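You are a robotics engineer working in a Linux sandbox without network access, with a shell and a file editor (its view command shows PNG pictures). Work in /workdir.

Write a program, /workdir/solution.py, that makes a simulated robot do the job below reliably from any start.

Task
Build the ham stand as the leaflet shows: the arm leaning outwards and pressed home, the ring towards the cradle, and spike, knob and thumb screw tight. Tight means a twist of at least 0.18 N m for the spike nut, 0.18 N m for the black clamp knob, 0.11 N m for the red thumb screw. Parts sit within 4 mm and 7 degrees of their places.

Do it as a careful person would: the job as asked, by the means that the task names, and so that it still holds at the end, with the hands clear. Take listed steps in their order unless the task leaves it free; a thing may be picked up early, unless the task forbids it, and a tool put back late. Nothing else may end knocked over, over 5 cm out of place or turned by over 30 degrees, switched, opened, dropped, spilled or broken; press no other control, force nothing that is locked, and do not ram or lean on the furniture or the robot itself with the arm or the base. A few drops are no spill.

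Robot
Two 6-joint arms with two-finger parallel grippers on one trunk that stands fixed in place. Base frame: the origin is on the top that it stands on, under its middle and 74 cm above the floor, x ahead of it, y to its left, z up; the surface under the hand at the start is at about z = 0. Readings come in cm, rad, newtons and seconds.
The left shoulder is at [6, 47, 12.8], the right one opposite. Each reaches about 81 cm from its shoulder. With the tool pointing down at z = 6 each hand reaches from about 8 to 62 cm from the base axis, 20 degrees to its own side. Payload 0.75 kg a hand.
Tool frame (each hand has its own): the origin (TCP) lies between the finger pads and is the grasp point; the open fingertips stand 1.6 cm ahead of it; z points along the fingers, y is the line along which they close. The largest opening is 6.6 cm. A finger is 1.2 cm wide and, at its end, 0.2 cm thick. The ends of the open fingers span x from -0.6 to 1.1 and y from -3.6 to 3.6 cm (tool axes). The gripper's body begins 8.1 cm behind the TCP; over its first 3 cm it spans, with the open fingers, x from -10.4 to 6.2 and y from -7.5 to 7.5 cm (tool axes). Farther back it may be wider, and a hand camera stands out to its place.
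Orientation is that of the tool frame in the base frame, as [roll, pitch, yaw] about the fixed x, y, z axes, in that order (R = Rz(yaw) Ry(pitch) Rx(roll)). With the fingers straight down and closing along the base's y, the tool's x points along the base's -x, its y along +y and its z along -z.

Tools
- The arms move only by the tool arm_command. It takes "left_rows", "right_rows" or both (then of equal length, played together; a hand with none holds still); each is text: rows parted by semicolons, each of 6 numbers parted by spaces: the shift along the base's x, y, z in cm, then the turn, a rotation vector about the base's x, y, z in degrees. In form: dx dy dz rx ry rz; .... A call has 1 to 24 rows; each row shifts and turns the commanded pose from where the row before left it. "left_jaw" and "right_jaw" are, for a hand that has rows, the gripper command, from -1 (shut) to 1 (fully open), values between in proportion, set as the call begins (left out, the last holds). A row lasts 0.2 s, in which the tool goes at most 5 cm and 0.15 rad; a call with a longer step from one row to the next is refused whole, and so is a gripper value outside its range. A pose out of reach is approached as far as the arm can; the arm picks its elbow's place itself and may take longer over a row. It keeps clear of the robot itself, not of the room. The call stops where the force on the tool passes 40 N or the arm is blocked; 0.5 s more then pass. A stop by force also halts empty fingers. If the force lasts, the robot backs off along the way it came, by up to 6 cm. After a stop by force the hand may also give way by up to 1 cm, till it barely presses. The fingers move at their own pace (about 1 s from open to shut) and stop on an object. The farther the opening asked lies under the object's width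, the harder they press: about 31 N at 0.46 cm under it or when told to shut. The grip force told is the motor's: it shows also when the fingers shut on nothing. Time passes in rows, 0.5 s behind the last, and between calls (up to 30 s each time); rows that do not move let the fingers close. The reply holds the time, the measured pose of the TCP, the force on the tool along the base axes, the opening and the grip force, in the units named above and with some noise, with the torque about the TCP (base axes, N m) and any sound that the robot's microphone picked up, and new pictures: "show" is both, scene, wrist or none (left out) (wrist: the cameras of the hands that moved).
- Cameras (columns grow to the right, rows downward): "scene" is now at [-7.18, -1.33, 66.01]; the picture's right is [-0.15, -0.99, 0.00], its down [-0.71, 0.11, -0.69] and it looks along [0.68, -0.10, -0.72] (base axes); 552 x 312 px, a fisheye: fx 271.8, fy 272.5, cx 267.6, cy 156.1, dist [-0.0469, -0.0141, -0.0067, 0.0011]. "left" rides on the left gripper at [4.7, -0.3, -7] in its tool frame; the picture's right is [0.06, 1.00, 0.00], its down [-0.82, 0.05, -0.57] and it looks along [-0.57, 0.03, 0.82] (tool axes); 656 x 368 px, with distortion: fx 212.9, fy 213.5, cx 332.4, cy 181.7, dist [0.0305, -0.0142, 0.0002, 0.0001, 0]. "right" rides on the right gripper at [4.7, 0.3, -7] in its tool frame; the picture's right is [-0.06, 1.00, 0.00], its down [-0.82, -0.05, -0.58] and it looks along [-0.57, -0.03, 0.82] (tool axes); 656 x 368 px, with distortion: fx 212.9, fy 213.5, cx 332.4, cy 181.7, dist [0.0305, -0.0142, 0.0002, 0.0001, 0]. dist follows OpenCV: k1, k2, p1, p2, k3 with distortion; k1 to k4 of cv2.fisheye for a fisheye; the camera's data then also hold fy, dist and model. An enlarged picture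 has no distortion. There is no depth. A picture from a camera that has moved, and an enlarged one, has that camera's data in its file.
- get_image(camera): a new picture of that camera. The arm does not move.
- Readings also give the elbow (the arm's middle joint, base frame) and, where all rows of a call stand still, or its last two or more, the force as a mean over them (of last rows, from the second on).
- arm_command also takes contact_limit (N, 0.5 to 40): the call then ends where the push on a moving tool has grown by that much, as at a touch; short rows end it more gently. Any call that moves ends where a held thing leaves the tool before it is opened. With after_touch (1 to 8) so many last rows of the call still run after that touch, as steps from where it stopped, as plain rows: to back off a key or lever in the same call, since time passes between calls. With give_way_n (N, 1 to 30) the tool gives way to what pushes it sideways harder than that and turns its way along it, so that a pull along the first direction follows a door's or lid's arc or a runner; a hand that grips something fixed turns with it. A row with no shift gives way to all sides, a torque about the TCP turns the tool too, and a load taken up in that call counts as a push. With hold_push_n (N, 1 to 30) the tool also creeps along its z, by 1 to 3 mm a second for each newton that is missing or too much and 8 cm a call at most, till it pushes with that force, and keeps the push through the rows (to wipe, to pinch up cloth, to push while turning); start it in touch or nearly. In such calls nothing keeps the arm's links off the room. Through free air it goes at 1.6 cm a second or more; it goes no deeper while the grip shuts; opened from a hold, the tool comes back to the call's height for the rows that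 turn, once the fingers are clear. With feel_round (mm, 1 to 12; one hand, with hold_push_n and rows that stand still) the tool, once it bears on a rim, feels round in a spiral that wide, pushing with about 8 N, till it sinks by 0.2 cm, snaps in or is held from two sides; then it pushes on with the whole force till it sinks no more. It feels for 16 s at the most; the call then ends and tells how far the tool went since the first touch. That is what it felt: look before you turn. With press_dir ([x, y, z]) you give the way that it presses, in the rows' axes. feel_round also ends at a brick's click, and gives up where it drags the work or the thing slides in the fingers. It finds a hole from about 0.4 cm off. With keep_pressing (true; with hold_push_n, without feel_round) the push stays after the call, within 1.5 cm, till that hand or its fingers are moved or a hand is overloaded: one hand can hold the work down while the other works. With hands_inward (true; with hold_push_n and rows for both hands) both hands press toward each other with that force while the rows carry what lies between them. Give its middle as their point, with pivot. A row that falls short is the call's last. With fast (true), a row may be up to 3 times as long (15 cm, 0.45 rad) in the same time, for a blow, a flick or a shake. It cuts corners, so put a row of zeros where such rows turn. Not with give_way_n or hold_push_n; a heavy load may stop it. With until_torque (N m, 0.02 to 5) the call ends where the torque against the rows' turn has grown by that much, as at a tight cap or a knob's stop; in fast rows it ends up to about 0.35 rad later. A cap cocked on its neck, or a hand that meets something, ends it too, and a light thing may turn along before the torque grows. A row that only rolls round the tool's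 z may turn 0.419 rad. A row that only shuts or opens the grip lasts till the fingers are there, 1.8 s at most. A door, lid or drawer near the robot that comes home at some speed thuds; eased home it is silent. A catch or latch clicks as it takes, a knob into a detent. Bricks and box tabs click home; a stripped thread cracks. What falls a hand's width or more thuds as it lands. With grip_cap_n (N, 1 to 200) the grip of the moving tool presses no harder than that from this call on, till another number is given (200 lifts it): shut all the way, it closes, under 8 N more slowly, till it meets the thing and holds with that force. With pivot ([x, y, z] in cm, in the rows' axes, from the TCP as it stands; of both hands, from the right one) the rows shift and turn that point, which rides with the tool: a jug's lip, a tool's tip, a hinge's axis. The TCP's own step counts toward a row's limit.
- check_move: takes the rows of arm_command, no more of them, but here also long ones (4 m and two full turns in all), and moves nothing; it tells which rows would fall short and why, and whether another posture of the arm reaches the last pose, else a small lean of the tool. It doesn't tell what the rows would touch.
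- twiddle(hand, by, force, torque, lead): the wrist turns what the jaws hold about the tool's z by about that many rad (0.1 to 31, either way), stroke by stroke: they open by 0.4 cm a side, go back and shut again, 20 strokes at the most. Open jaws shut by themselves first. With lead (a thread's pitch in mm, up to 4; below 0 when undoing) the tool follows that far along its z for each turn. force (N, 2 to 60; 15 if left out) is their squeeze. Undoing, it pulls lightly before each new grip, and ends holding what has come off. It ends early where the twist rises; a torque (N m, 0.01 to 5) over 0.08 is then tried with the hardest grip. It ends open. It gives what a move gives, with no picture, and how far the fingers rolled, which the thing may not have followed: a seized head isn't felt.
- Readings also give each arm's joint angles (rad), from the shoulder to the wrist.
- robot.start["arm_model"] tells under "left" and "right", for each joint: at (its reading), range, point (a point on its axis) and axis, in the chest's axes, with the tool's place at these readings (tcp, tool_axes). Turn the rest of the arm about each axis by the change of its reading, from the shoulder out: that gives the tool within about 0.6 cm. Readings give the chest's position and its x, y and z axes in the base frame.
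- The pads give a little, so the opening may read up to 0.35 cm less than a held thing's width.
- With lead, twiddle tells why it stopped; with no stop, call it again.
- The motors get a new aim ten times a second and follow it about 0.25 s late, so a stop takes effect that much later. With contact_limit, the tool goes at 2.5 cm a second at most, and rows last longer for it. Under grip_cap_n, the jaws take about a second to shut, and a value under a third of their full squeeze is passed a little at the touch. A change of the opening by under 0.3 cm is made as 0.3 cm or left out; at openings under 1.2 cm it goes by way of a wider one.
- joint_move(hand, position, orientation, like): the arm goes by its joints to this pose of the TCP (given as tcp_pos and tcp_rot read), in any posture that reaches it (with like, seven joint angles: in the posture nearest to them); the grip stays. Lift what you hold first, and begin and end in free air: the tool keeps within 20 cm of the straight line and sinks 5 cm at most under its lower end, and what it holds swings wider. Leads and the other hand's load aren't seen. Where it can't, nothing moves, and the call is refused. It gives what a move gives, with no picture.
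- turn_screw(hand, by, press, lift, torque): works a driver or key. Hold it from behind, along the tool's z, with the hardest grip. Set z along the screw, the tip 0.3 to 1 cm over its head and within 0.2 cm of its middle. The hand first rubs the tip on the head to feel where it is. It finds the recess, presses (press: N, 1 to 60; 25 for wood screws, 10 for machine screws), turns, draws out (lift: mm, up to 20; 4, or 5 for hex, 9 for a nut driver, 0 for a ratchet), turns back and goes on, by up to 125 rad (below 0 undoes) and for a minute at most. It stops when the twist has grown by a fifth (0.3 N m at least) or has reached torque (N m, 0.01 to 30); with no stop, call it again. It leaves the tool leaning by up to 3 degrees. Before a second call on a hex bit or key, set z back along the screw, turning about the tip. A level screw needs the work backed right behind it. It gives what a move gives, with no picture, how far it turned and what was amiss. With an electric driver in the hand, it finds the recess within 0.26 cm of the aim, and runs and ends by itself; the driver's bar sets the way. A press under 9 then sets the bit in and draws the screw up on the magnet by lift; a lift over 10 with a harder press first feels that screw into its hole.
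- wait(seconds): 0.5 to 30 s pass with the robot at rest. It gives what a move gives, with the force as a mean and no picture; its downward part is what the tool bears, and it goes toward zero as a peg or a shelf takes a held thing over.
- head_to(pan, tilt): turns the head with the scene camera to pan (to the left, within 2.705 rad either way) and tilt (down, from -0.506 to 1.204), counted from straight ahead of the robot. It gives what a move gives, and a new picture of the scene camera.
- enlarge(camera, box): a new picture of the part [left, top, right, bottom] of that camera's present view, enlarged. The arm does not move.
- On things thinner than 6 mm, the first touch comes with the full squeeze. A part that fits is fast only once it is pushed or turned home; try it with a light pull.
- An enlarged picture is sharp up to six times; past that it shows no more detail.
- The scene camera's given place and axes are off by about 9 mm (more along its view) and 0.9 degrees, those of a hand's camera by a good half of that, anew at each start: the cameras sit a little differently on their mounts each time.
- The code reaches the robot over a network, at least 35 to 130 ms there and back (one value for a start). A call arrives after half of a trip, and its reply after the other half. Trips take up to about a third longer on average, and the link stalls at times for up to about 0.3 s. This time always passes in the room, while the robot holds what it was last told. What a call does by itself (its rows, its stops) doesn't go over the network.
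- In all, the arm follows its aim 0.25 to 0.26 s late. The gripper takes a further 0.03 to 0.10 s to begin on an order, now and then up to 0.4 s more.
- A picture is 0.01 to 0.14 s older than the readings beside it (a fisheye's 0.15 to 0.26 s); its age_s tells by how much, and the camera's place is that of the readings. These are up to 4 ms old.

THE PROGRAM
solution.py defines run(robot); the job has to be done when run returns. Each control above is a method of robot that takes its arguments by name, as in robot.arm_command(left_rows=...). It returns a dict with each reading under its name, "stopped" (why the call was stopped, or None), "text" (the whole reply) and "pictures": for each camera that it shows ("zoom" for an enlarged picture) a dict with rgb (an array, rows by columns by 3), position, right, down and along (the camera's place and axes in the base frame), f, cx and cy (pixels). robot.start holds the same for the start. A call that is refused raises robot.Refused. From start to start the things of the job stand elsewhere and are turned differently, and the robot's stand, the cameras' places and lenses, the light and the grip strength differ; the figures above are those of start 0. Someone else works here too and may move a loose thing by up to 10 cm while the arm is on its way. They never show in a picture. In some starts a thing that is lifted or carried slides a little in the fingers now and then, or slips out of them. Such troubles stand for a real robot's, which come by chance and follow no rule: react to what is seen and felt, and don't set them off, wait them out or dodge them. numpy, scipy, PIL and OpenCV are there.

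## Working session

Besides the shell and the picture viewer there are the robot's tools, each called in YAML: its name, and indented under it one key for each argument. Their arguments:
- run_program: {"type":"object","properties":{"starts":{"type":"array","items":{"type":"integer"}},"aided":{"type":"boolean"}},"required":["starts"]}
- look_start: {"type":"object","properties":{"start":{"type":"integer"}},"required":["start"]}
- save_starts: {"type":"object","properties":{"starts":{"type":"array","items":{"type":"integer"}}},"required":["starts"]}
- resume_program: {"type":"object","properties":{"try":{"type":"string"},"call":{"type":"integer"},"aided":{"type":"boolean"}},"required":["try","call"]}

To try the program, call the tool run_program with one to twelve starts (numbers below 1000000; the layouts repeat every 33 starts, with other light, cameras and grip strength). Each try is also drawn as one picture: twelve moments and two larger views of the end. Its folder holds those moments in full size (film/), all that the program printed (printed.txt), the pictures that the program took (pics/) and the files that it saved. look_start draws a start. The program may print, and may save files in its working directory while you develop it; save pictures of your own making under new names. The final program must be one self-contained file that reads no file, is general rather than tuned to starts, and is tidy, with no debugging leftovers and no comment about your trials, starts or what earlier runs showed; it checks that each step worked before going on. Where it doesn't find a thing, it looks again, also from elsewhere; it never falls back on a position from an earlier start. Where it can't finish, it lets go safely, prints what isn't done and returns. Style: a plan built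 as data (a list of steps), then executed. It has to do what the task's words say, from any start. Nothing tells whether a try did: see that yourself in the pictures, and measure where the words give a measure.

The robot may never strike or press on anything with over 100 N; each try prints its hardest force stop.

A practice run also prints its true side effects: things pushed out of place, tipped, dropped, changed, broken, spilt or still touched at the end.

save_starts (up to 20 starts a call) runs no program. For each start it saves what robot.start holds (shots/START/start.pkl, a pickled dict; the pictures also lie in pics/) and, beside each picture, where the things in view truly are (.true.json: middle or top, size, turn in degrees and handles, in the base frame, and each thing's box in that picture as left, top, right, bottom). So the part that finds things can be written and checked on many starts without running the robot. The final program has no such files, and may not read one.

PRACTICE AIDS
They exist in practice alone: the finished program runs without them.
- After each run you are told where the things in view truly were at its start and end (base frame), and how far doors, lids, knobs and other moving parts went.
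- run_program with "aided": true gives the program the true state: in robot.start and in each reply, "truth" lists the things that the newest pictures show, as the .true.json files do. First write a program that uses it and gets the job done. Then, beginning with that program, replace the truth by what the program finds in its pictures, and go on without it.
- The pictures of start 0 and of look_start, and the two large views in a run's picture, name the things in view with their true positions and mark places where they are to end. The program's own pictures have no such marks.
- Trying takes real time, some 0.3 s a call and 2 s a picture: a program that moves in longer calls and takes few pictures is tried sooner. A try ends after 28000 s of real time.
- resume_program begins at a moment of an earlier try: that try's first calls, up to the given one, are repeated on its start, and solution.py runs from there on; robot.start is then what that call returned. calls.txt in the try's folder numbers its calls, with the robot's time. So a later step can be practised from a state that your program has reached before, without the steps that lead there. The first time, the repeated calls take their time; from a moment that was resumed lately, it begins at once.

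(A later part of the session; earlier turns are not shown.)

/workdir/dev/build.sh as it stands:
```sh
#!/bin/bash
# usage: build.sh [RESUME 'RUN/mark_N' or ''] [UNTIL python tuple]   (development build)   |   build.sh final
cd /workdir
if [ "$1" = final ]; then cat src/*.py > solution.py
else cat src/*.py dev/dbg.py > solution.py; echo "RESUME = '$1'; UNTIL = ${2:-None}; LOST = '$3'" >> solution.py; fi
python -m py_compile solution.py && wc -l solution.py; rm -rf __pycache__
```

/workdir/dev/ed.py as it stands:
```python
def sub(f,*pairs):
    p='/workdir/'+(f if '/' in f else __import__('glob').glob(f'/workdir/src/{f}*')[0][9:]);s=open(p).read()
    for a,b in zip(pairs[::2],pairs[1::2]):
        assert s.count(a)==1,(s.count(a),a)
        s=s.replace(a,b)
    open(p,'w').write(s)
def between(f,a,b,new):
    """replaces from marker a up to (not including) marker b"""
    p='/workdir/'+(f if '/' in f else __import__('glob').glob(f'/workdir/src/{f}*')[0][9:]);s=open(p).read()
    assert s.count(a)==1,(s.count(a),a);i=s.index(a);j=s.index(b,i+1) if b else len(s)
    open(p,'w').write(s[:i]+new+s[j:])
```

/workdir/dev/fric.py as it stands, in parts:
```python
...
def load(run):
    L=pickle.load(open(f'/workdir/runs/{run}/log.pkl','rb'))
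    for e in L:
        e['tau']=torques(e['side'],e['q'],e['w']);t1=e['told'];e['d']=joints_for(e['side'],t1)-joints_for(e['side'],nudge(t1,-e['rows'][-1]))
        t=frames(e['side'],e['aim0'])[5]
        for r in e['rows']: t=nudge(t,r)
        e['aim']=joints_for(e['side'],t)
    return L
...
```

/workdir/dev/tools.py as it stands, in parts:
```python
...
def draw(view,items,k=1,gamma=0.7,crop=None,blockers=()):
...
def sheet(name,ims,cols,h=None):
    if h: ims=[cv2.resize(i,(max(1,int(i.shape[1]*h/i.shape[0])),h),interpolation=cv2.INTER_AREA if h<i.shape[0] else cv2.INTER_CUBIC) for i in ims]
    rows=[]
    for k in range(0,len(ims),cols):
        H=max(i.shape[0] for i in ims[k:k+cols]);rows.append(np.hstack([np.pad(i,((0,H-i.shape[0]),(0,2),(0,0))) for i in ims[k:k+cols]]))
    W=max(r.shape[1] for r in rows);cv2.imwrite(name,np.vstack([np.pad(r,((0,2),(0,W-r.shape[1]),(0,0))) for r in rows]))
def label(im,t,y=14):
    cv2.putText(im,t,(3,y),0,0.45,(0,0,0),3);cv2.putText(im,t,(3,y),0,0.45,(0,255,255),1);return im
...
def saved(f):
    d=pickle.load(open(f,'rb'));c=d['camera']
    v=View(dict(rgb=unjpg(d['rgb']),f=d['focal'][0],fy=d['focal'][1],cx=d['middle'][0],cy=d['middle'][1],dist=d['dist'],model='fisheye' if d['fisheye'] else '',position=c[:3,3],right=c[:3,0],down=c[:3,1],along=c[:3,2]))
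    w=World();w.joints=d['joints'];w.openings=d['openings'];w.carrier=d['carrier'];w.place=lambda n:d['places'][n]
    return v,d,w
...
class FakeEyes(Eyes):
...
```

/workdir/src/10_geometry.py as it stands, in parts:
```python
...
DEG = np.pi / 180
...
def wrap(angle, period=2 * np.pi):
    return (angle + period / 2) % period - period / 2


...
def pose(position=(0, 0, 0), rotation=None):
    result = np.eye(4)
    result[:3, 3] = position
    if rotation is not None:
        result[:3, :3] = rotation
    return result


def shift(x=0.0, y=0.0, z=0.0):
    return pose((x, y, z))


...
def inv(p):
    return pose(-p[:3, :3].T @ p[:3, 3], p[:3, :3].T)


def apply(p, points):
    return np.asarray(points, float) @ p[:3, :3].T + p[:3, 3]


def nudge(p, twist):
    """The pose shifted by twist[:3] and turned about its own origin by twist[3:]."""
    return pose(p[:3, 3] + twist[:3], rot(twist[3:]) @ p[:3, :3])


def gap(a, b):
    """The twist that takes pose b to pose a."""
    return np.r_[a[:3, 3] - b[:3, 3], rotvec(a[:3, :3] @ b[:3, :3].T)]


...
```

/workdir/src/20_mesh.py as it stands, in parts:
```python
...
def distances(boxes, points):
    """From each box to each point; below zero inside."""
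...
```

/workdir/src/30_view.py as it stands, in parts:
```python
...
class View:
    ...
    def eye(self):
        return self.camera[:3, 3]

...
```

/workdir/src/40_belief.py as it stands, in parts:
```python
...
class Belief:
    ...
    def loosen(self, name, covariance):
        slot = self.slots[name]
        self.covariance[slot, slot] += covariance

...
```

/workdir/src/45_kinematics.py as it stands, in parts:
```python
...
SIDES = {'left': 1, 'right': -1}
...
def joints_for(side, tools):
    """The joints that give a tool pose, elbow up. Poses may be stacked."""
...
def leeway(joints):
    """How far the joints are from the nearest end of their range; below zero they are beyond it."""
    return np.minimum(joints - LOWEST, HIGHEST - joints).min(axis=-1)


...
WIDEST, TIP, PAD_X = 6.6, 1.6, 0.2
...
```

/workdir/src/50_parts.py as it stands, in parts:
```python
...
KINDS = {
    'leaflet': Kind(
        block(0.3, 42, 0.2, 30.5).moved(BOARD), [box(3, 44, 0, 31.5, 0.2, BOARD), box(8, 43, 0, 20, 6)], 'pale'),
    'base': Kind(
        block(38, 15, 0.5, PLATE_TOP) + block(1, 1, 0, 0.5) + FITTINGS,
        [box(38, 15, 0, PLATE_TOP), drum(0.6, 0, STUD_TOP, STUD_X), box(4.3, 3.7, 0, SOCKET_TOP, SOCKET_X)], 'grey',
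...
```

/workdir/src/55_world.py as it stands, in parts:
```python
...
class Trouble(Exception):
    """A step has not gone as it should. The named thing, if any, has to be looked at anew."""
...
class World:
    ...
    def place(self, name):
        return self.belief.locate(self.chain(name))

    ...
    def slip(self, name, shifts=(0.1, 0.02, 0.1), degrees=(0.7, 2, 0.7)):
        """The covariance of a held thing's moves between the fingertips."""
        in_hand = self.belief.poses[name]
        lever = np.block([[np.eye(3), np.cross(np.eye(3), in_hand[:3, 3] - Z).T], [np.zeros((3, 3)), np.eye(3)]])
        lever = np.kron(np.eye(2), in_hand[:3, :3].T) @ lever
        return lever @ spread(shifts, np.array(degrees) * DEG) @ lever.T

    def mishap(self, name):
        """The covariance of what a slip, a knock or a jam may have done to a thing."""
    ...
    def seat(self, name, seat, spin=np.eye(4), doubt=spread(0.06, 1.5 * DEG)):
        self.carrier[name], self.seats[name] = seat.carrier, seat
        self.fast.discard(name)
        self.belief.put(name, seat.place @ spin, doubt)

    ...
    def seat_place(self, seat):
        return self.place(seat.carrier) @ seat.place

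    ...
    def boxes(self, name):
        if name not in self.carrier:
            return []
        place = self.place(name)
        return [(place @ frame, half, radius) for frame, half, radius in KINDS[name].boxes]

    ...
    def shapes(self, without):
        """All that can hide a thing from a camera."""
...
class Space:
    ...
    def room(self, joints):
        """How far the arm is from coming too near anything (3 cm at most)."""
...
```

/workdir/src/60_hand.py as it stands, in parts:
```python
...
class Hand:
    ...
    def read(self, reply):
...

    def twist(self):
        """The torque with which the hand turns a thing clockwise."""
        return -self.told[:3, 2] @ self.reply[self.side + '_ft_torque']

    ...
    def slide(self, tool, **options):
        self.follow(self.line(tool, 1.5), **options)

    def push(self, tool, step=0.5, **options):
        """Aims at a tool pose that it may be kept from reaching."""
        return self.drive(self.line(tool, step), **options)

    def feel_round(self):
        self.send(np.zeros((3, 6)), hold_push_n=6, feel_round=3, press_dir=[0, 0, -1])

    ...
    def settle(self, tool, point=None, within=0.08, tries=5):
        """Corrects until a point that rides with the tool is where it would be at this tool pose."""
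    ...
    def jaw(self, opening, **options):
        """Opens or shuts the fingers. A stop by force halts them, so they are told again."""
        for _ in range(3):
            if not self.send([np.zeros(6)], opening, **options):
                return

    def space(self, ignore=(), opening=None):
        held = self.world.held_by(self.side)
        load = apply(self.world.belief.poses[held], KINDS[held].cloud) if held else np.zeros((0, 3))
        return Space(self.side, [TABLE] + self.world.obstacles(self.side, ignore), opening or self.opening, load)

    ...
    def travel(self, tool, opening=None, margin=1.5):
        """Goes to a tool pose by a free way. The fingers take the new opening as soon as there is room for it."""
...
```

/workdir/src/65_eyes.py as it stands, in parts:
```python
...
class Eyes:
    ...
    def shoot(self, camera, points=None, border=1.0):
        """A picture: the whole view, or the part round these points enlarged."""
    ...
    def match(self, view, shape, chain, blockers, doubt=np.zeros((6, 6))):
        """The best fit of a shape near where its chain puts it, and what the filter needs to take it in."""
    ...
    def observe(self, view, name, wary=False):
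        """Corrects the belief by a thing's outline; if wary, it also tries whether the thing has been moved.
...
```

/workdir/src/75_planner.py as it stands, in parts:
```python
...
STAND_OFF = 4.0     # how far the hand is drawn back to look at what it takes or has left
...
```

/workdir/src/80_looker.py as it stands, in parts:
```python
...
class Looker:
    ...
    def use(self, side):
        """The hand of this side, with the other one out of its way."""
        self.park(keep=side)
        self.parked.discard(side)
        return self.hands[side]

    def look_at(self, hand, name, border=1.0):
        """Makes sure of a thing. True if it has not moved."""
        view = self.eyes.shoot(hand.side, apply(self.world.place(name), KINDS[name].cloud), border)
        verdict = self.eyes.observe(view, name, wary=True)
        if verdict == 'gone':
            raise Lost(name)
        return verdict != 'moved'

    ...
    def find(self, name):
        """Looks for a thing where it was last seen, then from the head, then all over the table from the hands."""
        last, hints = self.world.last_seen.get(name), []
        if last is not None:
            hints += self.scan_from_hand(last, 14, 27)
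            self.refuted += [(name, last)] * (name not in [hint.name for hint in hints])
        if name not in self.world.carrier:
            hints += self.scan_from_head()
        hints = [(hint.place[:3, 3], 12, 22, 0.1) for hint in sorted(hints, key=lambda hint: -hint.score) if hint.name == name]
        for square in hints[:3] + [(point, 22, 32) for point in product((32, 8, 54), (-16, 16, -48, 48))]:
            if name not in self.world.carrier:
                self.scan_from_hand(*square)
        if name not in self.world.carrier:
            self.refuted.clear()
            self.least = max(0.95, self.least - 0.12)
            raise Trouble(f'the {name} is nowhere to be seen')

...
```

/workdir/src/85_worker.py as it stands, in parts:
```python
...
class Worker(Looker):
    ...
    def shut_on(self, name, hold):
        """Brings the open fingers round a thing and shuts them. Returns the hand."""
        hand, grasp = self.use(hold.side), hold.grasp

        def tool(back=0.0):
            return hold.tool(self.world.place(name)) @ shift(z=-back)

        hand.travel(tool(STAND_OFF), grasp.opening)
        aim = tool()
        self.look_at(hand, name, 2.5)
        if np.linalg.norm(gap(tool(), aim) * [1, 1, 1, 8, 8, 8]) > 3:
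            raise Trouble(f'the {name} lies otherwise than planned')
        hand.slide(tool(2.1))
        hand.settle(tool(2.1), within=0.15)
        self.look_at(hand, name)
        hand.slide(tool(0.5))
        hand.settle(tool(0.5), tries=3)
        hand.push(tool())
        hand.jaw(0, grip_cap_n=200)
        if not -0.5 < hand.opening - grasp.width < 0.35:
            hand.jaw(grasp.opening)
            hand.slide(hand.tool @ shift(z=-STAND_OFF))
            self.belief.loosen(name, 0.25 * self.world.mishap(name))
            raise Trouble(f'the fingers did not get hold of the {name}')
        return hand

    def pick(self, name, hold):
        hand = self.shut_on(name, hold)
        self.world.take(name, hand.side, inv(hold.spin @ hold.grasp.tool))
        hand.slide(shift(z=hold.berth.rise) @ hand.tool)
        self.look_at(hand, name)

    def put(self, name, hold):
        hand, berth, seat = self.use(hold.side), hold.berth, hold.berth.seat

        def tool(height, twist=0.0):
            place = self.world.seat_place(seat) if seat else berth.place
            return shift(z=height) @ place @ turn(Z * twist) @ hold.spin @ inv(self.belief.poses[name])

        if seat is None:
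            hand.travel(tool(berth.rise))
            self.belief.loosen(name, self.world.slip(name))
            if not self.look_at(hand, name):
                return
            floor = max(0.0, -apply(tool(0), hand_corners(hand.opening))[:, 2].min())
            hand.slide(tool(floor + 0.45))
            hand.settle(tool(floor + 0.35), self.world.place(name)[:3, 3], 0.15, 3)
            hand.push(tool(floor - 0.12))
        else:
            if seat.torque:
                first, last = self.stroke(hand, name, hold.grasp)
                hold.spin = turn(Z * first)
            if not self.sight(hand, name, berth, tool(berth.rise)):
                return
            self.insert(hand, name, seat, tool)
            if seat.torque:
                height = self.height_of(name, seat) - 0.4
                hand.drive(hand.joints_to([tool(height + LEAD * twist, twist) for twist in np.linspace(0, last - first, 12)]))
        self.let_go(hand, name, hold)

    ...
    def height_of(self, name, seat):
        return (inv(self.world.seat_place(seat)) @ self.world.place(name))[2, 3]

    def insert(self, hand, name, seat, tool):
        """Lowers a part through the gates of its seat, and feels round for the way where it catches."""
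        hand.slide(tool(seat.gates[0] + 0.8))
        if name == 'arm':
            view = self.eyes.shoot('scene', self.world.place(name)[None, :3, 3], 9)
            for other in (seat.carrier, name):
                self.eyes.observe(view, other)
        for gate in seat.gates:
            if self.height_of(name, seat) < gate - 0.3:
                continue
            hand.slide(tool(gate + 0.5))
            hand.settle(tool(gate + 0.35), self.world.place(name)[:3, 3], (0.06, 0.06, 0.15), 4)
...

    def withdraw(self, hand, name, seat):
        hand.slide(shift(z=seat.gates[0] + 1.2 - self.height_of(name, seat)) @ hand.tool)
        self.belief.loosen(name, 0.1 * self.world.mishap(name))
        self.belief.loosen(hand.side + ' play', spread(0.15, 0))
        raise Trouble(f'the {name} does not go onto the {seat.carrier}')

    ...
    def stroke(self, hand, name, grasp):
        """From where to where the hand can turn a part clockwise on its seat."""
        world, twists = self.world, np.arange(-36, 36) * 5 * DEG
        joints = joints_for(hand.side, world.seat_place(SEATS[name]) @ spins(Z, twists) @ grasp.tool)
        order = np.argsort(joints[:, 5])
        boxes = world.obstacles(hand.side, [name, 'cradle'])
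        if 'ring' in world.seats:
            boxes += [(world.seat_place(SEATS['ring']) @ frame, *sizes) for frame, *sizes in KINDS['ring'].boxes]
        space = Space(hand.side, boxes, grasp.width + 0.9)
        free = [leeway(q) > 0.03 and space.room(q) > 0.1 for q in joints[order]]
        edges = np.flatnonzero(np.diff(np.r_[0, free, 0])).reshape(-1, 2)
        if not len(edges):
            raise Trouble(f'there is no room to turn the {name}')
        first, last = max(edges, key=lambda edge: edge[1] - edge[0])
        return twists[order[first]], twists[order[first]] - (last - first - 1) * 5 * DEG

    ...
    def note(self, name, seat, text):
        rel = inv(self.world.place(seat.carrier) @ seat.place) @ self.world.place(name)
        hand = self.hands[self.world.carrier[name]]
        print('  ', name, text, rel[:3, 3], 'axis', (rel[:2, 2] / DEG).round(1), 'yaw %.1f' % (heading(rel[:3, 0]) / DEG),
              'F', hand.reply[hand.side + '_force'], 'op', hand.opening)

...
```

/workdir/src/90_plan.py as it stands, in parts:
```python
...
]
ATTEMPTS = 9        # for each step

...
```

```bash
cd /workdir && python - <<'E'
exec(open('dev/ed.py').read())
between('85', """        hand, grasp = self.use(hold.side), hold.grasp

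        def tool(back=0.0):""", "    def pick(self", """        world, hand, grasp = self.world, self.use(hold.side), hold.grasp

        def tool(back=0.0, lift=0.0):
            return shift(z=lift) @ hold.tool(world.place(name)) @ shift(z=-back)

        def make_sure(condition):
            if not condition:
                hand.jaw(grasp.opening)
                hand.slide(hand.tool @ shift(z=-STAND_OFF))
                raise Trouble(f'the fingers did not get hold of the {name}', name)

        lift = next((lift for lift in (0, 1)
                     if distances(world.boxes(name), apply(tool(STAND_OFF, lift), [TIP * Z])).min() > 1.0), 2)
        hand.travel(tool(STAND_OFF, lift), grasp.opening)
        aim = tool()
        self.look_at(hand, name, 2.5)
        if np.linalg.norm(gap(tool(), aim) * [1, 1, 1, 8, 8, 8]) > 3:
            raise Trouble(f'the {name} lies otherwise than planned')
        if hand.miss(tool(STAND_OFF, lift)) > 0.6:
            hand.slide(tool(STAND_OFF, lift))
        hand.slide(tool(2.1))
        hand.settle(tool(2.1), within=0.15)
        make_sure(hand.miss(tool(2.1)) < 1.0)
        self.look_at(hand, name)
        hand.slide(tool(0.5))
        hand.settle(tool(0.5), tries=3)
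        make_sure(hand.miss(tool(0.5)) < 1.0)
        hand.push(tool())
        hand.jaw(0, grip_cap_n=200)
        make_sure(-0.5 < hand.opening - grasp.width < 0.35)
        return hand

""")
between('85', """        hand.slide(tool(seat.gates[0] + 0.8))
        if name == 'arm':""", "    def withdraw(self", """        def glance():
            if name == 'arm':       # the hand's camera sees its far end poorly
                view = self.eyes.shoot('scene', self.world.place(name)[None, :3, 3], 9)
                self.eyes.observe(view, seat.carrier)
                self.eyes.observe(view, name, wary=True)

        def feel_below(height):
            if self.height_of(name, seat) > height:
                glance()
                if np.linalg.norm(gap(self.world.place(name), self.world.seat_place(seat))[:2]) < 0.65:
                    hand.feel_round()
                    self.note(name, seat, 'felt')

        hand.slide(tool(seat.gates[0] + 0.8))
        glance()
        for gate in seat.gates:
            if self.height_of(name, seat) < gate - 0.3:
                continue
            hand.slide(tool(gate + 0.5))
            hand.settle(tool(gate + 0.35), self.world.place(name)[:3, 3], (0.06, 0.06, 0.15), 4)
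            hand.push(tool(gate - 0.6), 0.3)
            self.note(name, seat, 'through gate %.2f' % gate)
            for _ in range(0 if seat.torque else 1 if seat.carrier == 'holder' else 2):
                feel_below(gate - 0.28)
            if self.height_of(name, seat) > gate - (0.1 if seat.torque else 0.25):
                self.withdraw(hand, name, seat)
        if not seat.torque:
            hand.push(tool(-0.2), 0.8)
            self.note(name, seat, 'down')
            if self.height_of(name, seat) > seat.slack:
                feel_below(seat.slack)
                hand.push(tool(-0.2), 0.8)
                self.note(name, seat, 'down')
            if self.height_of(name, seat) > seat.slack:
                self.withdraw(hand, name, seat)

""")
sub('60', """    def twist(self):""", """    def miss(self, tool):
        \"\"\"How far the TCP is from that of a tool pose.\"\"\"
        return np.linalg.norm(gap(tool, self.tool)[:3])

    def twist(self):""")
sub('85', """        free = [leeway(q) > 0.03 and space.room(q) > 0.1 for q in joints[order]]
""", """        misreading = wrap(hand.joints - joints_for(hand.side, hand.tool)) * np.eye(6)[5]
        free = [leeway(q) > 0.03 and leeway(q + misreading) > 0 and space.room(q) > 0.1 for q in joints[order]]
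""")
sub('80', """        for square in hints[:3] + [(point, 22, 32) for point in product((32, 8, 54), (-16, 16, -48, 48))]:""",
"""        behind_arms = [((20, 56 * sign), 16, 27) for sign in (-1, 1)]
        for square in hints[:3] + behind_arms + [(point, 22, 32) for point in product((32, 8, 54), (-16, 16, -48, 48))]:""")
sub('90', "ATTEMPTS = 9        # for each step", "ATTEMPTS = 12       # for each step")
E
grep -h -B2 -A3 "screw felt" runs/03*/printed.txt | grep -E "screw (through|felt|down)" | tr -s ' ' | cut -c1-110 | head -50; grep -c "scene arm" runs/038_*/printed.txt | tr '\n' ' '; grep -h "scene arm" runs/03[78]*/printed.txt | tr -s ' '
```

```text
 screw through gate 1.05 [0.02 0.04 0.96] axis [0.2 0.4] yaw -0.1 F [9.0, 22.4, 5.2] op 3.27
 screw felt [-0.05 -0.02 0.08] axis [0.1 2.7] yaw -1.1 F [-1.1, -3.3, 0.7] op 3.31
 screw down [-0.03 0.06 0.08] axis [-0.4 0.5] yaw -0.2 F [-9.5, -22.5, -1.3] op 3.31
 screw through gate 1.05 [-0.03 0.02 0.82] axis [-0.3 0.4] yaw -0.2 F [10.7, 24.1, 8.1] op 3.3
 screw felt [ 0.03 -0.04 -0.01] axis [-0.2 2.7] yaw -0.3 F [-0.6, -0.2, 1.1] op 3.3
 screw down [-0.01 0.06 -0. ] axis [-0.2 -0. ] yaw -0.2 F [-11.7, -27.2, -4.6] op 3.3
 screw through gate 1.05 [-0.03 -0.02 0.78] axis [0. 0.5] yaw -0.0 F [5.5, 7.7, 6.0] op 3.26
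 screw felt [-0. -0.18 -0.07] axis [0.7 3.5] yaw -4.6 F [1.3, -4.5, 11.6] op 3.26
 screw down [-0.01 0.04 -0.09] axis [0.2 0.2] yaw 0.1 F [-6.0, -11.3, 7.2] op 3.3
 screw through gate 1.87 [-0.06 -0.09 1.66] axis [0.2 0.1] yaw -179.7 F [-3.4, -3.5, 9.1] op 3.29
 screw felt [0.3 0.81 0.84] axis [ 0.7 -1.7] yaw -179.9 F [0.0, -0.6, 1.1] op 3.29
 screw down [-0.24 0.42 0.79] axis [ 0.3 -1. ] yaw -179.5 F [-10.3, -10.9, 18.6] op 3.29
 screw through gate 1.87 [-0.05 -0.04 1.66] axis [ 0. -0.1] yaw -179.8 F [0.1, 2.4, 8.4] op 3.29
 screw felt [0.21 0.8 0.8 ] axis [ 0.8 -0.8] yaw -179.5 F [-1.7, -1.5, 0.1] op 3.29
 screw down [-0.12 0.49 0.75] axis [ 0.2 -1.1] yaw -179.7 F [-8.5, -11.3, 16.4] op 3.29
 screw through gate 1.87 [-0.14 0.01 1.74] axis [ 0.1 -0.3] yaw -179.6 F [-0.3, 2.0, 9.6] op 3.29
 screw felt [0.25 0.74 0.72] axis [ 1.1 -1.5] yaw -179.2 F [0.4, -0.9, -1.3] op 3.29
 screw down [-0.2 0.5 0.64] axis [ 0. -1.2] yaw -179.5 F [-6.6, -8.6, 12.6] op 3.29
 screw through gate 1.87 [-0.02 0.07 1.75] axis [ 0.2 -0.2] yaw -180.0 F [-0.6, 1.2, 12.4] op 3.29
 screw felt [0.15 0.28 0.64] axis [ 0.3 -0.5] yaw -179.8 F [-1.2, -2.6, 1.3] op 3.29
 screw down [-0.18 0.1 0.57] axis [ 0.1 -0.6] yaw -179.5 F [-9.9, -10.3, 12.6] op 3.29
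 screw through gate 1.87 [-0.06 0.06 1.74] axis [ 0.1 -0. ] yaw -180.0 F [-0.6, 2.2, 10.7] op 3.29
 screw felt [-0.04 0.4 0.6 ] axis [ 0.7 -0.6] yaw -179.6 F [-2.1, -2.2, 1.2] op 3.29
 screw down [-0.19 0.23 0.53] axis [ 0.4 -0.8] yaw -179.8 F [-7.6, -6.9, 14.3] op 3.29
 screw through gate 1.87 [-0.05 0.11 1.75] axis [ 0. -0.5] yaw -179.6 F [-1.5, -0.6, 11.2] op 3.29
 screw felt [-0. 0.53 0.55] axis [ 0.4 -0.8] yaw -179.1 F [-0.6, -0.8, 0.4] op 3.29
 screw down [-0.11 0.44 0.51] axis [ 0. -1.] yaw -179.8 F [-7.6, -10.8, 13.1] op 3.29
 screw through gate 1.87 [0.08 0.03 1.75] axis [-0.1 -0.1] yaw -179.9 F [-0.8, 1.2, 10.0] op 3.29
 screw felt [0.13 0.43 0.58] axis [ 0.3 -0.7] yaw -179.7 F [-1.5, -2.4, 0.9] op 3.29
 screw down [-0.09 0.2 0.53] axis [ 0.2 -0.4] yaw -179.7 F [-10.3, -11.4, 14.7] op 3.29
 screw through gate 1.87 [-0.07 0.09 1.73] axis [-0.1 -0.4] yaw -179.7 F [-2.6, -2.3, 10.8] op 3.29
 screw felt [-0.05 0.52 0.56] axis [ 0.5 -1.1] yaw -179.2 F [-0.6, -2.1, 1.1] op 3.29
 screw down [-0.29 0.32 0.52] axis [ 0.3 -0.9] yaw -179.3 F [-8.9, -11.2, 13.4] op 3.29
 screw through gate 1.87 [-0.09 0. 1.74] axis [ 0.3 -0.1] yaw -179.9 F [-3.9, -3.0, 10.0] op 3.29
 screw felt [0.21 0.29 0.49] axis [-0. -1.2] yaw -179.4 F [0.0, -1.5, 0.2] op 3.29
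 screw down [-0.07 0.16 0.47] axis [-0.2 -0.7] yaw -179.3 F [-8.8, -9.6, 13.6] op 3.29
 screw through gate 1.87 [0.02 0.07 1.75] axis [ 0.1 -0.5] yaw -179.9 F [-0.3, 1.7, 10.3] op 3.27
 screw felt [0.16 0.39 0.64] axis [ 1. -1.1] yaw -179.6 F [-2.2, -2.2, 0.9] op 3.27
 screw down [-0.15 0.14 0.62] axis [ 0.3 -0.6] yaw -179.6 F [-9.8, -9.6, 13.9] op 3.27
 screw through gate 1.87 [-0.02 0.09 1.74] axis [ 0.2 -0.4] yaw 179.9 F [-2.3, -1.8, 8.8] op 3.27
 screw felt [0.12 0.29 0.63] axis [ 0.1 -0.6] yaw -179.7 F [-2.1, -3.3, 0.8] op 3.27
 screw down [-0.17 0.05 0.58] axis [ 0.2 -0.4] yaw -179.7 F [-10.0, -9.1, 15.8] op 3.27
 screw through gate 1.87 [-0.02 0.03 1.77] axis [ 0.2 -0.3] yaw -179.8 F [-1.3, 3.4, 11.6] op 3.27
 screw felt [0.04 0.3 0.41] axis [ 0.8 -0.8] yaw -179.7 F [-0.7, -2.6, 0.4] op 3.27
 screw down [-0.11 0.16 0.39] axis [ 0.1 -0.7] yaw -179.6 F [-9.5, -10.2, 11.2] op 3.27
 screw through gate 1.87 [0.06 0.09 1.72] axis [ 0. -0.1] yaw -179.9 F [-5.5, -5.8, 8.7] op 3.27
 screw felt [0.06 0.52 0.43] axis [ 1. -0.5] yaw -179.7 F [-2.0, -3.0, 0.3] op 3.27
 screw down [-0.05 0.4 0.35] axis [ 0.1 -1. ] yaw -179.9 F [-7.4, -11.3, 10.7] op 3.27
 screw through gate 1.87 [-0.01 -0.02 1.77] axis [0.1 0.1] yaw -179.9 F [-0.5, 0.4, 9.3] op 3.27
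 screw felt [0.09 0.43 0.46] axis [ 0.6 -0.5] yaw -179.6 F [-2.0, -2.9, 0.2] op 3.27
runs/038_start134/printed.txt:2 runs/038_start137/printed.txt:3 runs/038_start140/printed.txt:4 runs/038_start141/printed.txt:4 runs/038_start142/printed.txt:4 runs/038_start143/printed.txt:3 runs/038_start145/printed.txt:3 runs/038_start149/printed.txt:4 runs/038_start150/printed.txt:3 runs/038_start151/printed.txt:3 runs/038_start154/printed.txt:3 runs/038_start155/printed.txt:3  #67 scene arm sup 0.68 surp 2.5 d [ 0.02 -0.23 0.05] [-0.5 -0.2 -0.1]
 #123 scene arm sup 0.90 surp 2.0 d [ 0.07 0.13 -0.05] [ 0.1 0.1 -0.1]
 #126 scene arm sup 0.89 surp 0.9 d [ 0.1 0.09 -0.11] [ 0. -0. -0.]
 #107 scene arm sup 0.86 surp 1.4 d [ 0.02 -0.04 -0.02] [0.1 0.3 0. ]
 #110 scene arm sup 0.87 surp 0.6 d [ 0.04 0.02 -0.07] [ 0.1 0.1 -0. ]
 #45 scene arm sup 0.75 surp 1.9 d [-0.3 0.19 0.24] [-0.2 0.8 -0.2]
 #85 scene arm sup 0.92 surp 1.2 d [-0.13 0.02 0.14] [-0. -0. -0.]
 #88 scene arm sup 0.92 surp 0.5 d [-0.1 0.05 0.13] [-0. 0. 0.]
 #55 scene arm sup 0.73 surp 3.9 d [ 0.39 0.08 -0.04] [ 0.3 -1.5 0.7]
 #101 scene arm sup 0.87 surp 2.1 d [-0.14 0.05 0.12] [-0.2 0.3 0.1]
 #101 scene arm WARY sup 0.91 surp 1.4 d [-0.12 0.04 0.06] [0.1 0.6 0.5]
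 #104 scene arm sup 0.90 surp 1.4 d [-0.11 0.04 0.14] [-0.1 0.2 0.1]
 #54 scene arm sup 0.73 surp 1.6 d [-0.12 -0.02 -0.01] [ 0.2 0.3 -0.4]
 #60 scene arm sup 0.87 surp 2.1 d [-0.23 -0.17 0.09] [-0.2 0.2 0.2]
 #115 scene arm sup 0.82 surp 2.0 d [-0.17 -0.13 0.19] [-0.2 0. -0.1]
 #118 scene arm sup 0.83 surp 0.9 d [-0.13 -0.04 0.16] [-0.1 0. -0.1]
 #64 scene arm sup 0.73 surp 6.5 d [ 0.12 -0.58 -0.16] [-2.6 1. 1. ]
 #96 scene arm sup 0.67 surp 2.5 d [ 0.02 -0.17 0.12] [0.1 0.3 0.2]
 #164 scene arm sup 0.79 surp 1.6 d [-0.17 -0.12 0.42] [ 0.2 -0.1 -0. ]
 #167 scene arm sup 0.78 surp 1.7 d [-0.19 -0.12 0.47] [ 0. -0.1 -0.1]
 #74 scene arm sup 0.45 surp 3.7 d [-0.67 0.31 0.56] [0.6 0.7 0.1]
 #120 scene arm sup 0.90 surp 0.9 d [-0.01 0.01 0.02] [ 0.2 -0.1 0.1]
 #123 scene arm sup 0.90 surp 0.3 d [-0.01 0.01 0.01] [ 0.1 -0. 0.1]
 #51 scene arm sup 0.76 surp 3.4 d [-0.49 0.07 0.32] [ 0.5 -0.2 -0.1]
 #91 scene arm sup 0.89 surp 2.0 d [-0.26 0.06 0.28] [ 0.2 -0. 0.1]
 #94 scene arm sup 0.89 surp 1.4 d [-0.25 0.12 0.31] [0.1 0. 0.1]
 #57 scene arm sup 0.84 surp 3.1 d [ 0.15 -0.13 -0.28] [ 0. 0. -0.4]
 #117 scene arm sup 0.86 surp 2.2 d [ 0.24 0.03 -0.23] [ 0.3 0.1 -0.3]
 #117 scene arm WARY sup 0.88 surp 1.3 d [ 0.15 -0.01 -0.16] [ 0.2 0.1 -0.6]
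 #120 scene arm sup 0.89 surp 1.1 d [ 0.06 0.01 -0.1 ] [ 0. 0. -0.1]
 #57 scene arm sup 0.76 surp 1.0 d [ 0.08 -0.09 -0.17] [ 0.1 -0.1 -0.2]
 #102 scene arm sup 0.87 surp 2.0 d [-0.14 0.04 0.08] [-0.1 0.2 0. ]
 #105 scene arm sup 0.87 surp 0.9 d [-0.07 0.03 0.07] [-0. 0.1 0.1]
 #74 scene arm sup 0.49 surp 2.4 d [-0.13 -0.25 0.09] [-0.3 -0.2 -0. ]
 #129 scene arm sup 0.88 surp 1.9 d [ 0.08 -0.03 -0.03] [ 0.2 0.2 -0.1]
 #132 scene arm sup 0.86 surp 0.7 d [-0.07 -0.04 0.08] [-0. 0.1 -0. ]
 #63 scene arm sup 0.76 surp 3.1 d [-0.27 -0.05 -0.02] [-0.4 0.4 0.1]
 #118 scene arm sup 0.92 surp 2.7 d [ 0.1 -0.07 -0.14] [ 0.3 0.1 -0.1]
 #121 scene arm sup 0.92 surp 0.8 d [ 0.2 0.07 -0.21] [0. 0. 0.1]
 #45 scene arm sup 0.75 surp 2.0 d [ 0.2 -0.19 -0.28] [-0.3 0.6 -0.1]
 #91 scene arm sup 0.80 surp 2.8 d [ 0.01 -0.13 -0.1 ] [ 0.4 -0.1 0. ]
 #94 scene arm sup 0.82 surp 0.9 d [ 0.08 -0.03 -0.19] [0. 0.1 0.1]
```

```bash
cd /workdir && grep -h "screw plan" runs/03[78]*/printed.txt | awk 'NF>4' | cut -c1-130; cat > dev/glance.py <<'E'
exec(open('/workdir/dev/tools.py').read())
ims=[]
for f in sorted(glob.glob('/workdir/runs/03[1-8]*/v*_arm.pkl')):
    d=pickle.load(open(f,'rb'))
    if d['source']!='scene' or d['carrier']['arm'] not in SIDES: continue
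    v,d,w=saved(f); e=FakeEyes(w); e.aimed=lambda v:v; e.chain=lambda v:[]; side=d['carrier']['arm']
    w.belief.poses['arm']=inv(d['places'][side])@d['prior']; w.belief.relative=lambda a,b:(d['prior'],None,d['cov'])
    q=(v,KINDS['arm'].shape,[],w.shapes(without='arm')); a=e.match(*q); b=e.match(*q,w.mishap('arm'))
    if a is None: continue
    take=b.sound and (b.score>a.score+.06 or not a.sound)
    if take or a.support<.6:
        print(f[14:-8],'%.2f %.1f'%(a.support,a.surprise),a.update[2][:3].round(2),'| %.2f %.1f'%(b.support,b.surprise),b.update[2][:3].round(2),(b.update[2][3:]/DEG).round(1),take)
        ims.append(label(draw(v,[(q[1],nudge(d['prior'],r.update[2])) for r in (a,b)],blockers=q[3]),f[14:-8]))
sheet('/workdir/tmp/m.png',ims,5,330)
E
python dev/glance.py
```

```text
screw plan r(20,-48 t17) r(27,-14 t17) l(26,-13 t43) l(r 36, 29 t60) 2s
screw plan r(27,-14 t14) l(26,-13 t43) l(r 36, 29 t60) 2s
screw plan l(26,-13 t48) l(r 36, 29 t55) 1s
screw plan l(r 36, 29 t54) 1s
screw plan r(26,-28 t43) r(r 33, 14 t60) 1s
screw plan r(r 33, 14 t58) 1s
screw plan r(38,-49 t33) r(r 36,-23 t70) 0s
screw plan r(r 36,-23 t70) 0s
screw plan r(45,-22 t27) r(46,-41 t27) r(47,-42 t43) r(r 25,-11 t60) 4s
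screw plan r(48,-37 t26) r(49,-38 t43) r(r 25,-11 t60) 2s
screw plan r(49,-38 t43) r(r 25,-11 t60) 0s
screw plan r(r 26,-11 t58) 0s
screw plan r(12,-27 t43) r(r 33, 15 t60) 0s
screw plan r(r 33, 15 t58) 0s
screw plan r(31,-14 t 2) r(14,-23 t 2) r(14,-22 t43) r(r 17, 10 t60) 3s
screw plan r(14,-23 t 1) r(14,-22 t43) r(r 17, 10 t60) 3s
screw plan r(14,-22 t43) r(r 17, 10 t60) 1s
screw plan r(r 17, 10 t58) 0s
screw plan r(32,-56 t 2) r(34,-57 t 2) r(34,-58 t43) r(r 35,-26 t60) 2s
screw plan r(34,-57 t 2) r(34,-58 t43) r(r 35,-26 t60) 2s
screw plan r(34,-58 t48) r(r 35,-26 t55) 0s
screw plan r(r 35,-26 t54) 0s
screw plan r(22,-50 t43) r(r 31,-17 t60) 1s
screw plan r(r 31,-17 t57) 1s
screw plan r(43,-31 t22) r(44,-36 t22) r(46,-37 t38) r(r 35, 17 t65) 3s
screw plan r(44,-36 t20) r(46,-37 t38) r(r 35, 17 t65) 2s
screw plan r(46,-37 t38) r(r 35, 17 t65) 0s
screw plan r(r 35, 17 t63) 0s
screw plan r(42,-38 t 2) r(41,-43 t 2) r(42,-43 t43) r(r 28,-13 t60) 3s
screw plan r(41,-43 t 1) r(42,-43 t43) r(r 28,-13 t60) 2s
screw plan r(42,-43 t43) r(r 28,-13 t60) 1s
screw plan r(r 28,-13 t58) 1s
screw plan r(16, -9 t38) r(r 35, 17 t65) 2s
screw plan r(r 35, 17 t62) 0s
screw plan r(34,-19 t33) r(r 36, 17 t70) 1s
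screw plan r(r 36, 17 t68) 1s
screw plan r(32,-25 t33) r(r 18, -8 t70) 1s
screw plan r(r 18, -8 t68) 0s
031_start59/v065 0.74 5.2 [-0.05  0.38  0.24] | 0.73 1.7 [-0.03  0.39  0.25] [ 0.3 -0.6  0.3] True
032_start83/v057 0.87 6.2 [-0.22 -0.55  0.45] | 0.86 0.9 [ 0.01 -0.46  0.15] [-0.7  0.7  0.8] True
032_start86/v062 0.77 4.4 [-0.49  0.03  0.61] | 0.77 1.6 [-0.49  0.03  0.61] [ 0.5 -1.1  3.7] True
032_start990004/v063 0.78 4.7 [ 0.45  0.05 -0.13] | 0.78 0.7 [0.35 0.09 0.02] [-0.2 -2.6 -0.9] True
034_start112/v062 0.19 1.3 [-0.19  0.13  0.35] | 0.75 1.9 [-0.98  0.15  0.38] [ 1.4 -0.1 -0.4] True
034_start123/v059 0.20 1.7 [-0.08 -0.03  0.13] | 0.75 1.5 [-0.48 -0.05 -0.03] [0.8 0.  0. ] True
038_start142/v064 0.73 6.3 [ 0.14 -0.59 -0.18] | 0.73 1.2 [ 0.22 -0.63 -0.28] [-2.7  1.2  1.6] True
038_start143/v074 0.45 3.1 [-0.71  0.34  0.61] | 0.78 0.8 [-0.37  0.13  0.15] [ 1.3 -0.1 -0.1] True
038_start151/v074 0.47 2.2 [-0.19 -0.27  0.18] | 0.80 1.3 [-0.07 -0.29 -0.43] [-0.5  0.6 -0.3] True
```

View /workdir/tmp/m.png

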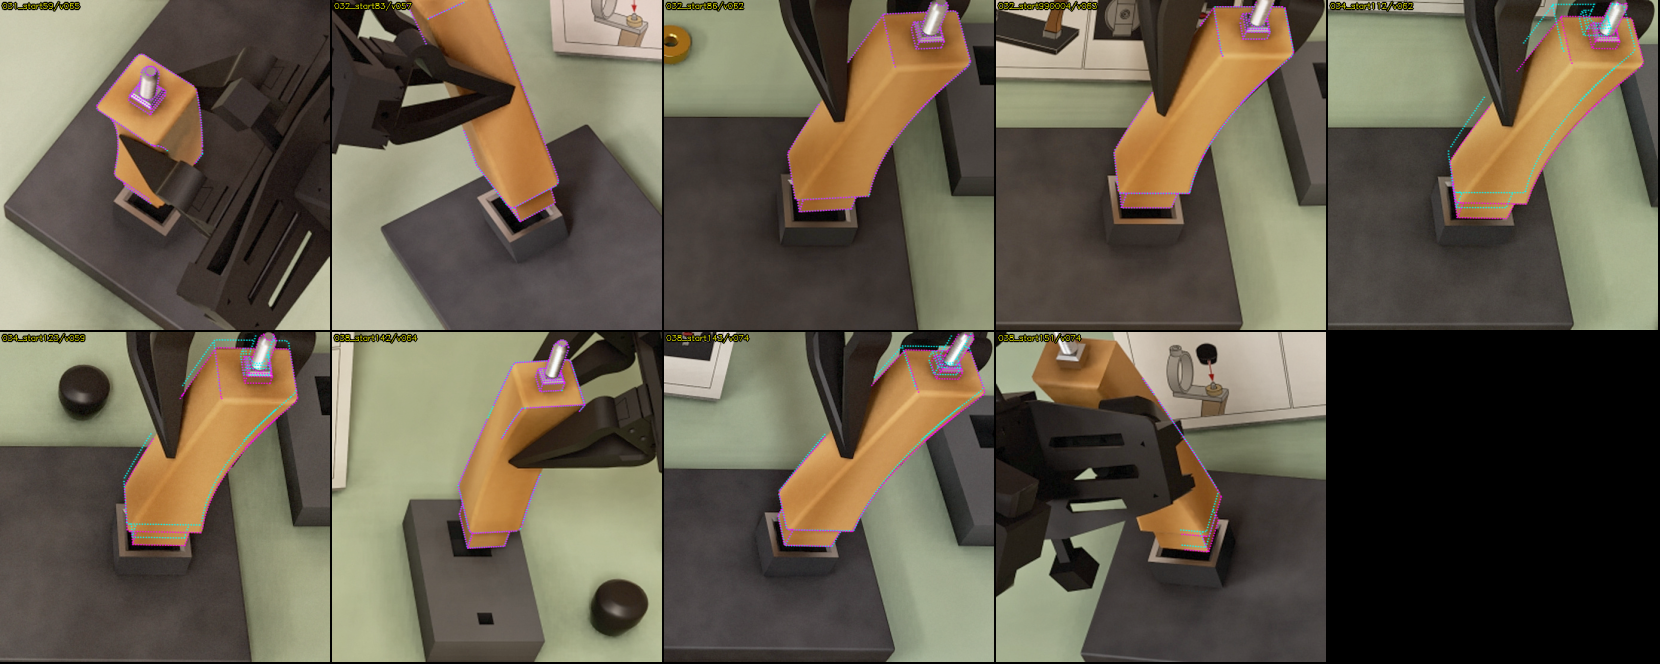

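```bash
cd /workdir && python - <<'E'
exec(open('dev/ed.py').read())
sub('85', """                view = self.eyes.shoot('scene', self.world.place(name)[None, :3, 3], 9)
""", """                self.belief.loosen(name, self.world.slip(name))
                view = self.eyes.shoot('scene', self.world.place(name)[None, :3, 3], 9)
""")
E
dev/build.sh 038_start142/mark_354 "('press','arm')"
```

```text
2646 solution.py
```

resume_program:
  try: "038_start142"
  call: 354

```text
start 142: the program ran to its end; ended at 768 s after 91 calls; force stops 0; side effects: none; picture: runs/039_start142/film.png
truly, at the start (base frame, cm): slate stand base middle [25.6, 5.3, 3.3], turned 143.0 degrees; steel drip dish middle [43.6, 41.5, 1.0], turned -8.0 degrees; black spacer middle [29.6, 47.2, 1.0], turned -96.0 degrees; steel ham cradle middle [22.2, 33.1, 2.1], turned 178.0 degrees; hoof ring middle [21.5, -20.8, 4.3], turned -50.0 degrees; thick brass washer middle [47.8, -41.0, 0.5], turned 114.0 degrees; spike nut middle [31.3, 34.5, 1.3], turned -24.0 degrees; wooden stand arm middle [20.2, -37.8, 1.7], turned 5.0 degrees; black clamp knob middle [42.0, -34.3, 1.4], turned 152.0 degrees; red thumb screw middle [31.3, -15.4, 0.9], turned -179.0 degrees; small parts holder middle [44.5, -25.0, 1.2], turned 180.0 degrees; leaflet middle [60.9, 4.1, 13.3], turned -84.0 degrees
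truly, at the end (base frame, cm): slate stand base middle [25.6, 5.3, 3.3], turned 143.0 degrees; steel drip dish middle [34.5, -1.3, 3.3], turned -73.0 degrees; black spacer middle [34.5, -1.3, 3.7], turned -162.0 degrees; steel ham cradle middle [34.4, -1.3, 6.8], turned 143.0 degrees; hoof ring middle [21.5, -20.8, 4.3], turned -50.0 degrees; thick brass washer middle [47.8, -41.0, 0.5], turned 114.0 degrees; spike nut middle [34.4, -1.3, 7.5], turned 23.0 degrees; wooden stand arm middle [13.9, 14.0, 10.9], turned 143.0 degrees; black clamp knob middle [42.0, -34.3, 1.4], turned 152.0 degrees; red thumb screw middle [31.3, -15.4, 0.9], turned -179.0 degrees; small parts holder middle [44.6, -24.9, 1.2], turned -180.0 degrees
                                                                                                                                                                                                                                                                                                                                                                                                                                                                                                                                                                                                                                                                                                                                                                                                                                                                                                                                                                                                                                                                                                                                                                                                                                                                                                                                                                                                                                                                                                                                                                                                                                                                                                                           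                                                                                                                                                                                                                                                                                                                                                                                                                                                                                                                                                                                                                                                                                                                                                                                                                                                   
calls 445 real 175 s
```

```bash
cd /workdir && head -c 5000 runs/039_start142/printed.txt | tr -s ' ' | cut -c1-150; dev/build.sh 038_start149/mark_296 "('press','arm')"
```

```text
== mark 354: begin fit arm
arm plan r(h 46,-25 t46) r(h 44,-25 t 0) r(h 49,-25 t 0) r(h 47,-25 t40) r(b 14, 14 t40) 2s
 #62 right arm sup 0.64 surp 3.2 d [ 0.01 0.71 -0.21] [3.9 0.3 1.2]
 #62 right arm WARY sup 0.79 surp 1.3 d [ 0.05 0.83 -0.52] [4.6 0.3 2.6]
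 #62 right holder sup 0.96 surp 1.1 d [ 0.18 -0.04 -0.01] [-0.1 -0.3 -0. ]
arm plan r(h 45,-25 t42) r(h 44,-25 t 0) r(h 49,-25 t 0) r(h 47,-25 t40) r(b 14, 14 t40) 2s
 #63 right arm sup 0.80 surp 2.2 d [-0.07 0.02 -0.06] [ 0. -0.1 0.5]
 #63 right holder sup 0.96 surp 1.2 d [-0.01 -0.05 -0.03] [-0.1 -0.1 -0. ]
 #64 scene holder sup 0.88 surp 2.8 d [ 0.1 -0.11 -0.18] [0.1 0. 0. ]
 #64 scene arm sup 0.73 surp 2.9 d [ 0.31 -0.49 -0.2 ] [-1. 0.8 -1.7]
 arm through gate 2.25 [0.06 0.04 1.74] axis [ 0.2 -0.1] yaw 0.1 F [1.6, -0.1, 4.2] op 2.96
 arm down [-0.23 -0.1 0.49] axis [0.3 0.7] yaw -0.5 F [0.7, -1.7, 12.6] op 2.98
 #65 right arm sup 0.77 surp 0.8 d [ 0.05 0.02 -0. ] [-1.4 -0. 0.3]
== mark 373: let_go arm
arm plan r(h 44,-25 t 1) r(h 49,-25 t 0) r(h 47,-25 t40) r(b 14, 14 t40) 2s
 #66 right arm sup 0.77 surp 1.9 d [-0.02 -0.06 -0.05] [ 0.7 0.1 -0.3]
 #67 right arm sup 0.80 surp 0.9 d [-0. 0.01 -0.04] [ 0.2 -0.1 -0.2]
 #68 right arm sup 0.83 surp 0.2 d [0.01 0.02 0.04] [ 0.2 -0.1 -0.1]
== mark 387: pick arm
arm plan r(h 49,-25 t 0) r(h 47,-25 t40) r(b 14, 14 t40) 1s
 #69 right arm sup 0.79 surp 0.4 d [ 0.05 -0.02 -0.04] [-0.1 -0.1 0. ]
 #69 right holder sup 0.94 surp 2.3 d [0.28 0.08 0.09] [ 0.1 -0.3 -0.1]
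 #70 scene holder sup 0.82 surp 7.2 d [ 0.2 0.02 -0.16] [-0.1 0.5 -0.4]
 #70 scene arm sup 0.85 surp 2.7 d [ 0.37 -0.35 -0.45] [ 0.1 0.5 -0.7]
 arm through gate 2.25 [0.05 0. 1.4 ] axis [-0.1 -0.1] yaw -0.1 F [5.2, 2.6, 1.9] op 3.32
 arm down [0.43 0.1 0.42] axis [-0.9 -0.5] yaw 0.2 F [10.8, 3.9, 16.7] op 3.32
 #71 right arm sup 0.73 surp 2.4 d [-0.29 -0.08 0.05] [-0.4 1. 0.1]
== mark 400: let_go arm
arm plan r(h 48,-25 t40) r(b 14, 14 t40) 0s
 #72 right arm sup 0.86 surp 1.1 d [ 0.07 -0.01 -0.03] [-0.3 -0.1 0.1]
 #73 right arm sup 0.89 surp 1.4 d [0.05 0.03 0.02] [0.1 0.2 0.1]
 #74 right arm sup 0.86 surp 0.3 d [ 0.07 0. -0.02] [-0.2 -0.8 -0.4]
== mark 412: pick arm
arm plan r(b 14, 14 t40) 0s
 #75 right arm sup 0.69 surp 3.9 d [-0.66 0.43 -0.08] [1.6 2.8 0.3]
 #75 right arm WARY sup 0.88 surp 1.9 d [-0.61 0.34 -0.96] [1.6 3.2 1.2]
 #75 right base sup 0.89 surp 0.5 d [-0.02 0.08 -0.01] [ 0.1 -0. -0.1]
arm plan r(b 14, 14 t36) 0s
 #76 right arm sup 0.88 surp 0.6 d [ 0.06 -0. 0.02] [ 0. -0.2 -0.1]
 #76 right base sup 0.88 surp 0.3 d [ 0.01 0.01 -0.01] [ 0. -0. -0.]
 #77 scene base sup 0.82 surp 1.3 d [ 0.08 -0.05 -0.19] [-0.1 0.2 0. ]
 #77 scene arm sup 0.74 surp 2.1 d [ 0.07 -0.26 -0.07] [-0.4 -0.5 -0.8]
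 arm through gate 2.25 [0.03 0.06 2.29] axis [-0.2 0.4] yaw -0.2 F [9.6, 25.9, 6.9] op 3.32
 #78 scene base sup 0.83 surp 1.0 d [ 0.05 0. -0.11] [-0. 0.2 0. ]
 #78 scene arm sup 0.74 surp 1.4 d [-0.03 0.08 -0.15] [-0.1 -0.3 0.3]
 STOPPED stopped in row 3 (right hand): it sank and bears again, or is held from two sides; the commanded pose is now t
 arm felt [0.17 0.09 0.42] axis [-1.2 0.9] yaw -0.3 F [4.1, 8.3, 2.7] op 3.32
 arm down [0.19 0.05 0.43] axis [-0.7 -0. ] yaw -0.3 F [-7.7, -22.2, 3.0] op 3.32
 #79 right arm sup 0.90 surp 1.1 d [-0.05 -0.1 -0.09] [ 0.4 -0.4 0.5]
== mark 432: let_go arm
== mark 432: begin press arm
 #80 left arm sup 0.71 surp 1.6 d [ 0.23 0.07 -0.02] [-0.3 -0.5 0.1]
 SOUND 442 heard: snap
 #81 left arm sup 0.70 surp 1.9 d [-0.14 0.01 0.23] [ 0.5 -0.2 0.1]
 
2646 solution.py
```

resume_program:
  try: "038_start149"
  call: 296

```text
start 149: the program ran to its end; ended at 648 s after 42 calls; force stops 0; side effects: none; picture: runs/040_start149/film.png
truly, at the start (base frame, cm): slate stand base middle [31.3, -2.4, 3.3], turned 0.0 degrees; steel drip dish middle [59.5, 29.6, 1.0], turned 24.0 degrees; black spacer middle [39.0, 36.4, 1.0], turned -91.0 degrees; steel ham cradle middle [27.9, 38.3, 2.1], turned -44.0 degrees; hoof ring middle [20.8, -21.3, 4.3], turned 125.0 degrees; thick brass washer middle [46.9, -36.9, 0.5], turned -10.0 degrees; spike nut middle [47.9, 37.3, 1.3], turned -160.0 degrees; wooden stand arm middle [35.6, -36.6, 1.7], turned 175.0 degrees; black clamp knob middle [22.7, -39.1, 1.4], turned -144.0 degrees; red thumb screw middle [43.8, -32.2, 0.9], turned -146.0 degrees; small parts holder middle [44.5, -25.0, 1.2], turned 180.0 degrees; leaflet middle [63.7, -1.8, 13.3], turned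 -95.0 degrees
truly, at the end (base frame, cm): slate stand base middle [27.7, 11.1, 3.3], turned 37.0 degrees; steel drip dish middle [19.0, 4.4, 3.3], turned -30.0 degrees; black spacer middle [19.0, 4.4, 3.7], turned -162.0 degrees; steel ham cradle middle [19.0, 4.5, 6.8], turned -143.0 degrees; hoof ring middle [20.8, -21.3, 4.3], turned 125.0 degrees; thick brass washer middle [46.9, -36.9, 0.5], turned -10.0 degrees; spike nut middle [19.0, 4.5, 7.5], turned 109.0 degrees; wooden stand arm middle [39.4, 19.9, 10.9], turned 37.0 degrees; black clamp knob middle [22.7, -39.1, 1.4], turned -144.0 degrees; red thumb screw middle [43.8, -32.2, 0.9], turned -146.0 degrees; leaflet middle [63.7, -1.8, 13.3], turned -95.0 degrees; small parts holder middle [44.5, -25.0, 1.2], turned 180.0 degrees
                                                                                                                                                                                                                                                                                                                                                                                                                                                                                                                                                                                                                                                                                                                                                                                                                                                                                                                                                                                                                                                                                                                                                                                                                                                                                                                                                                                                                                                                                                                                                                                                                                                      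                                                                                                                                                                                                                                                                                                                                                                                                                                                                                                                                                                                                                                                                                                                                                                                                                                                                                                                         
calls 338 real 62 s
```

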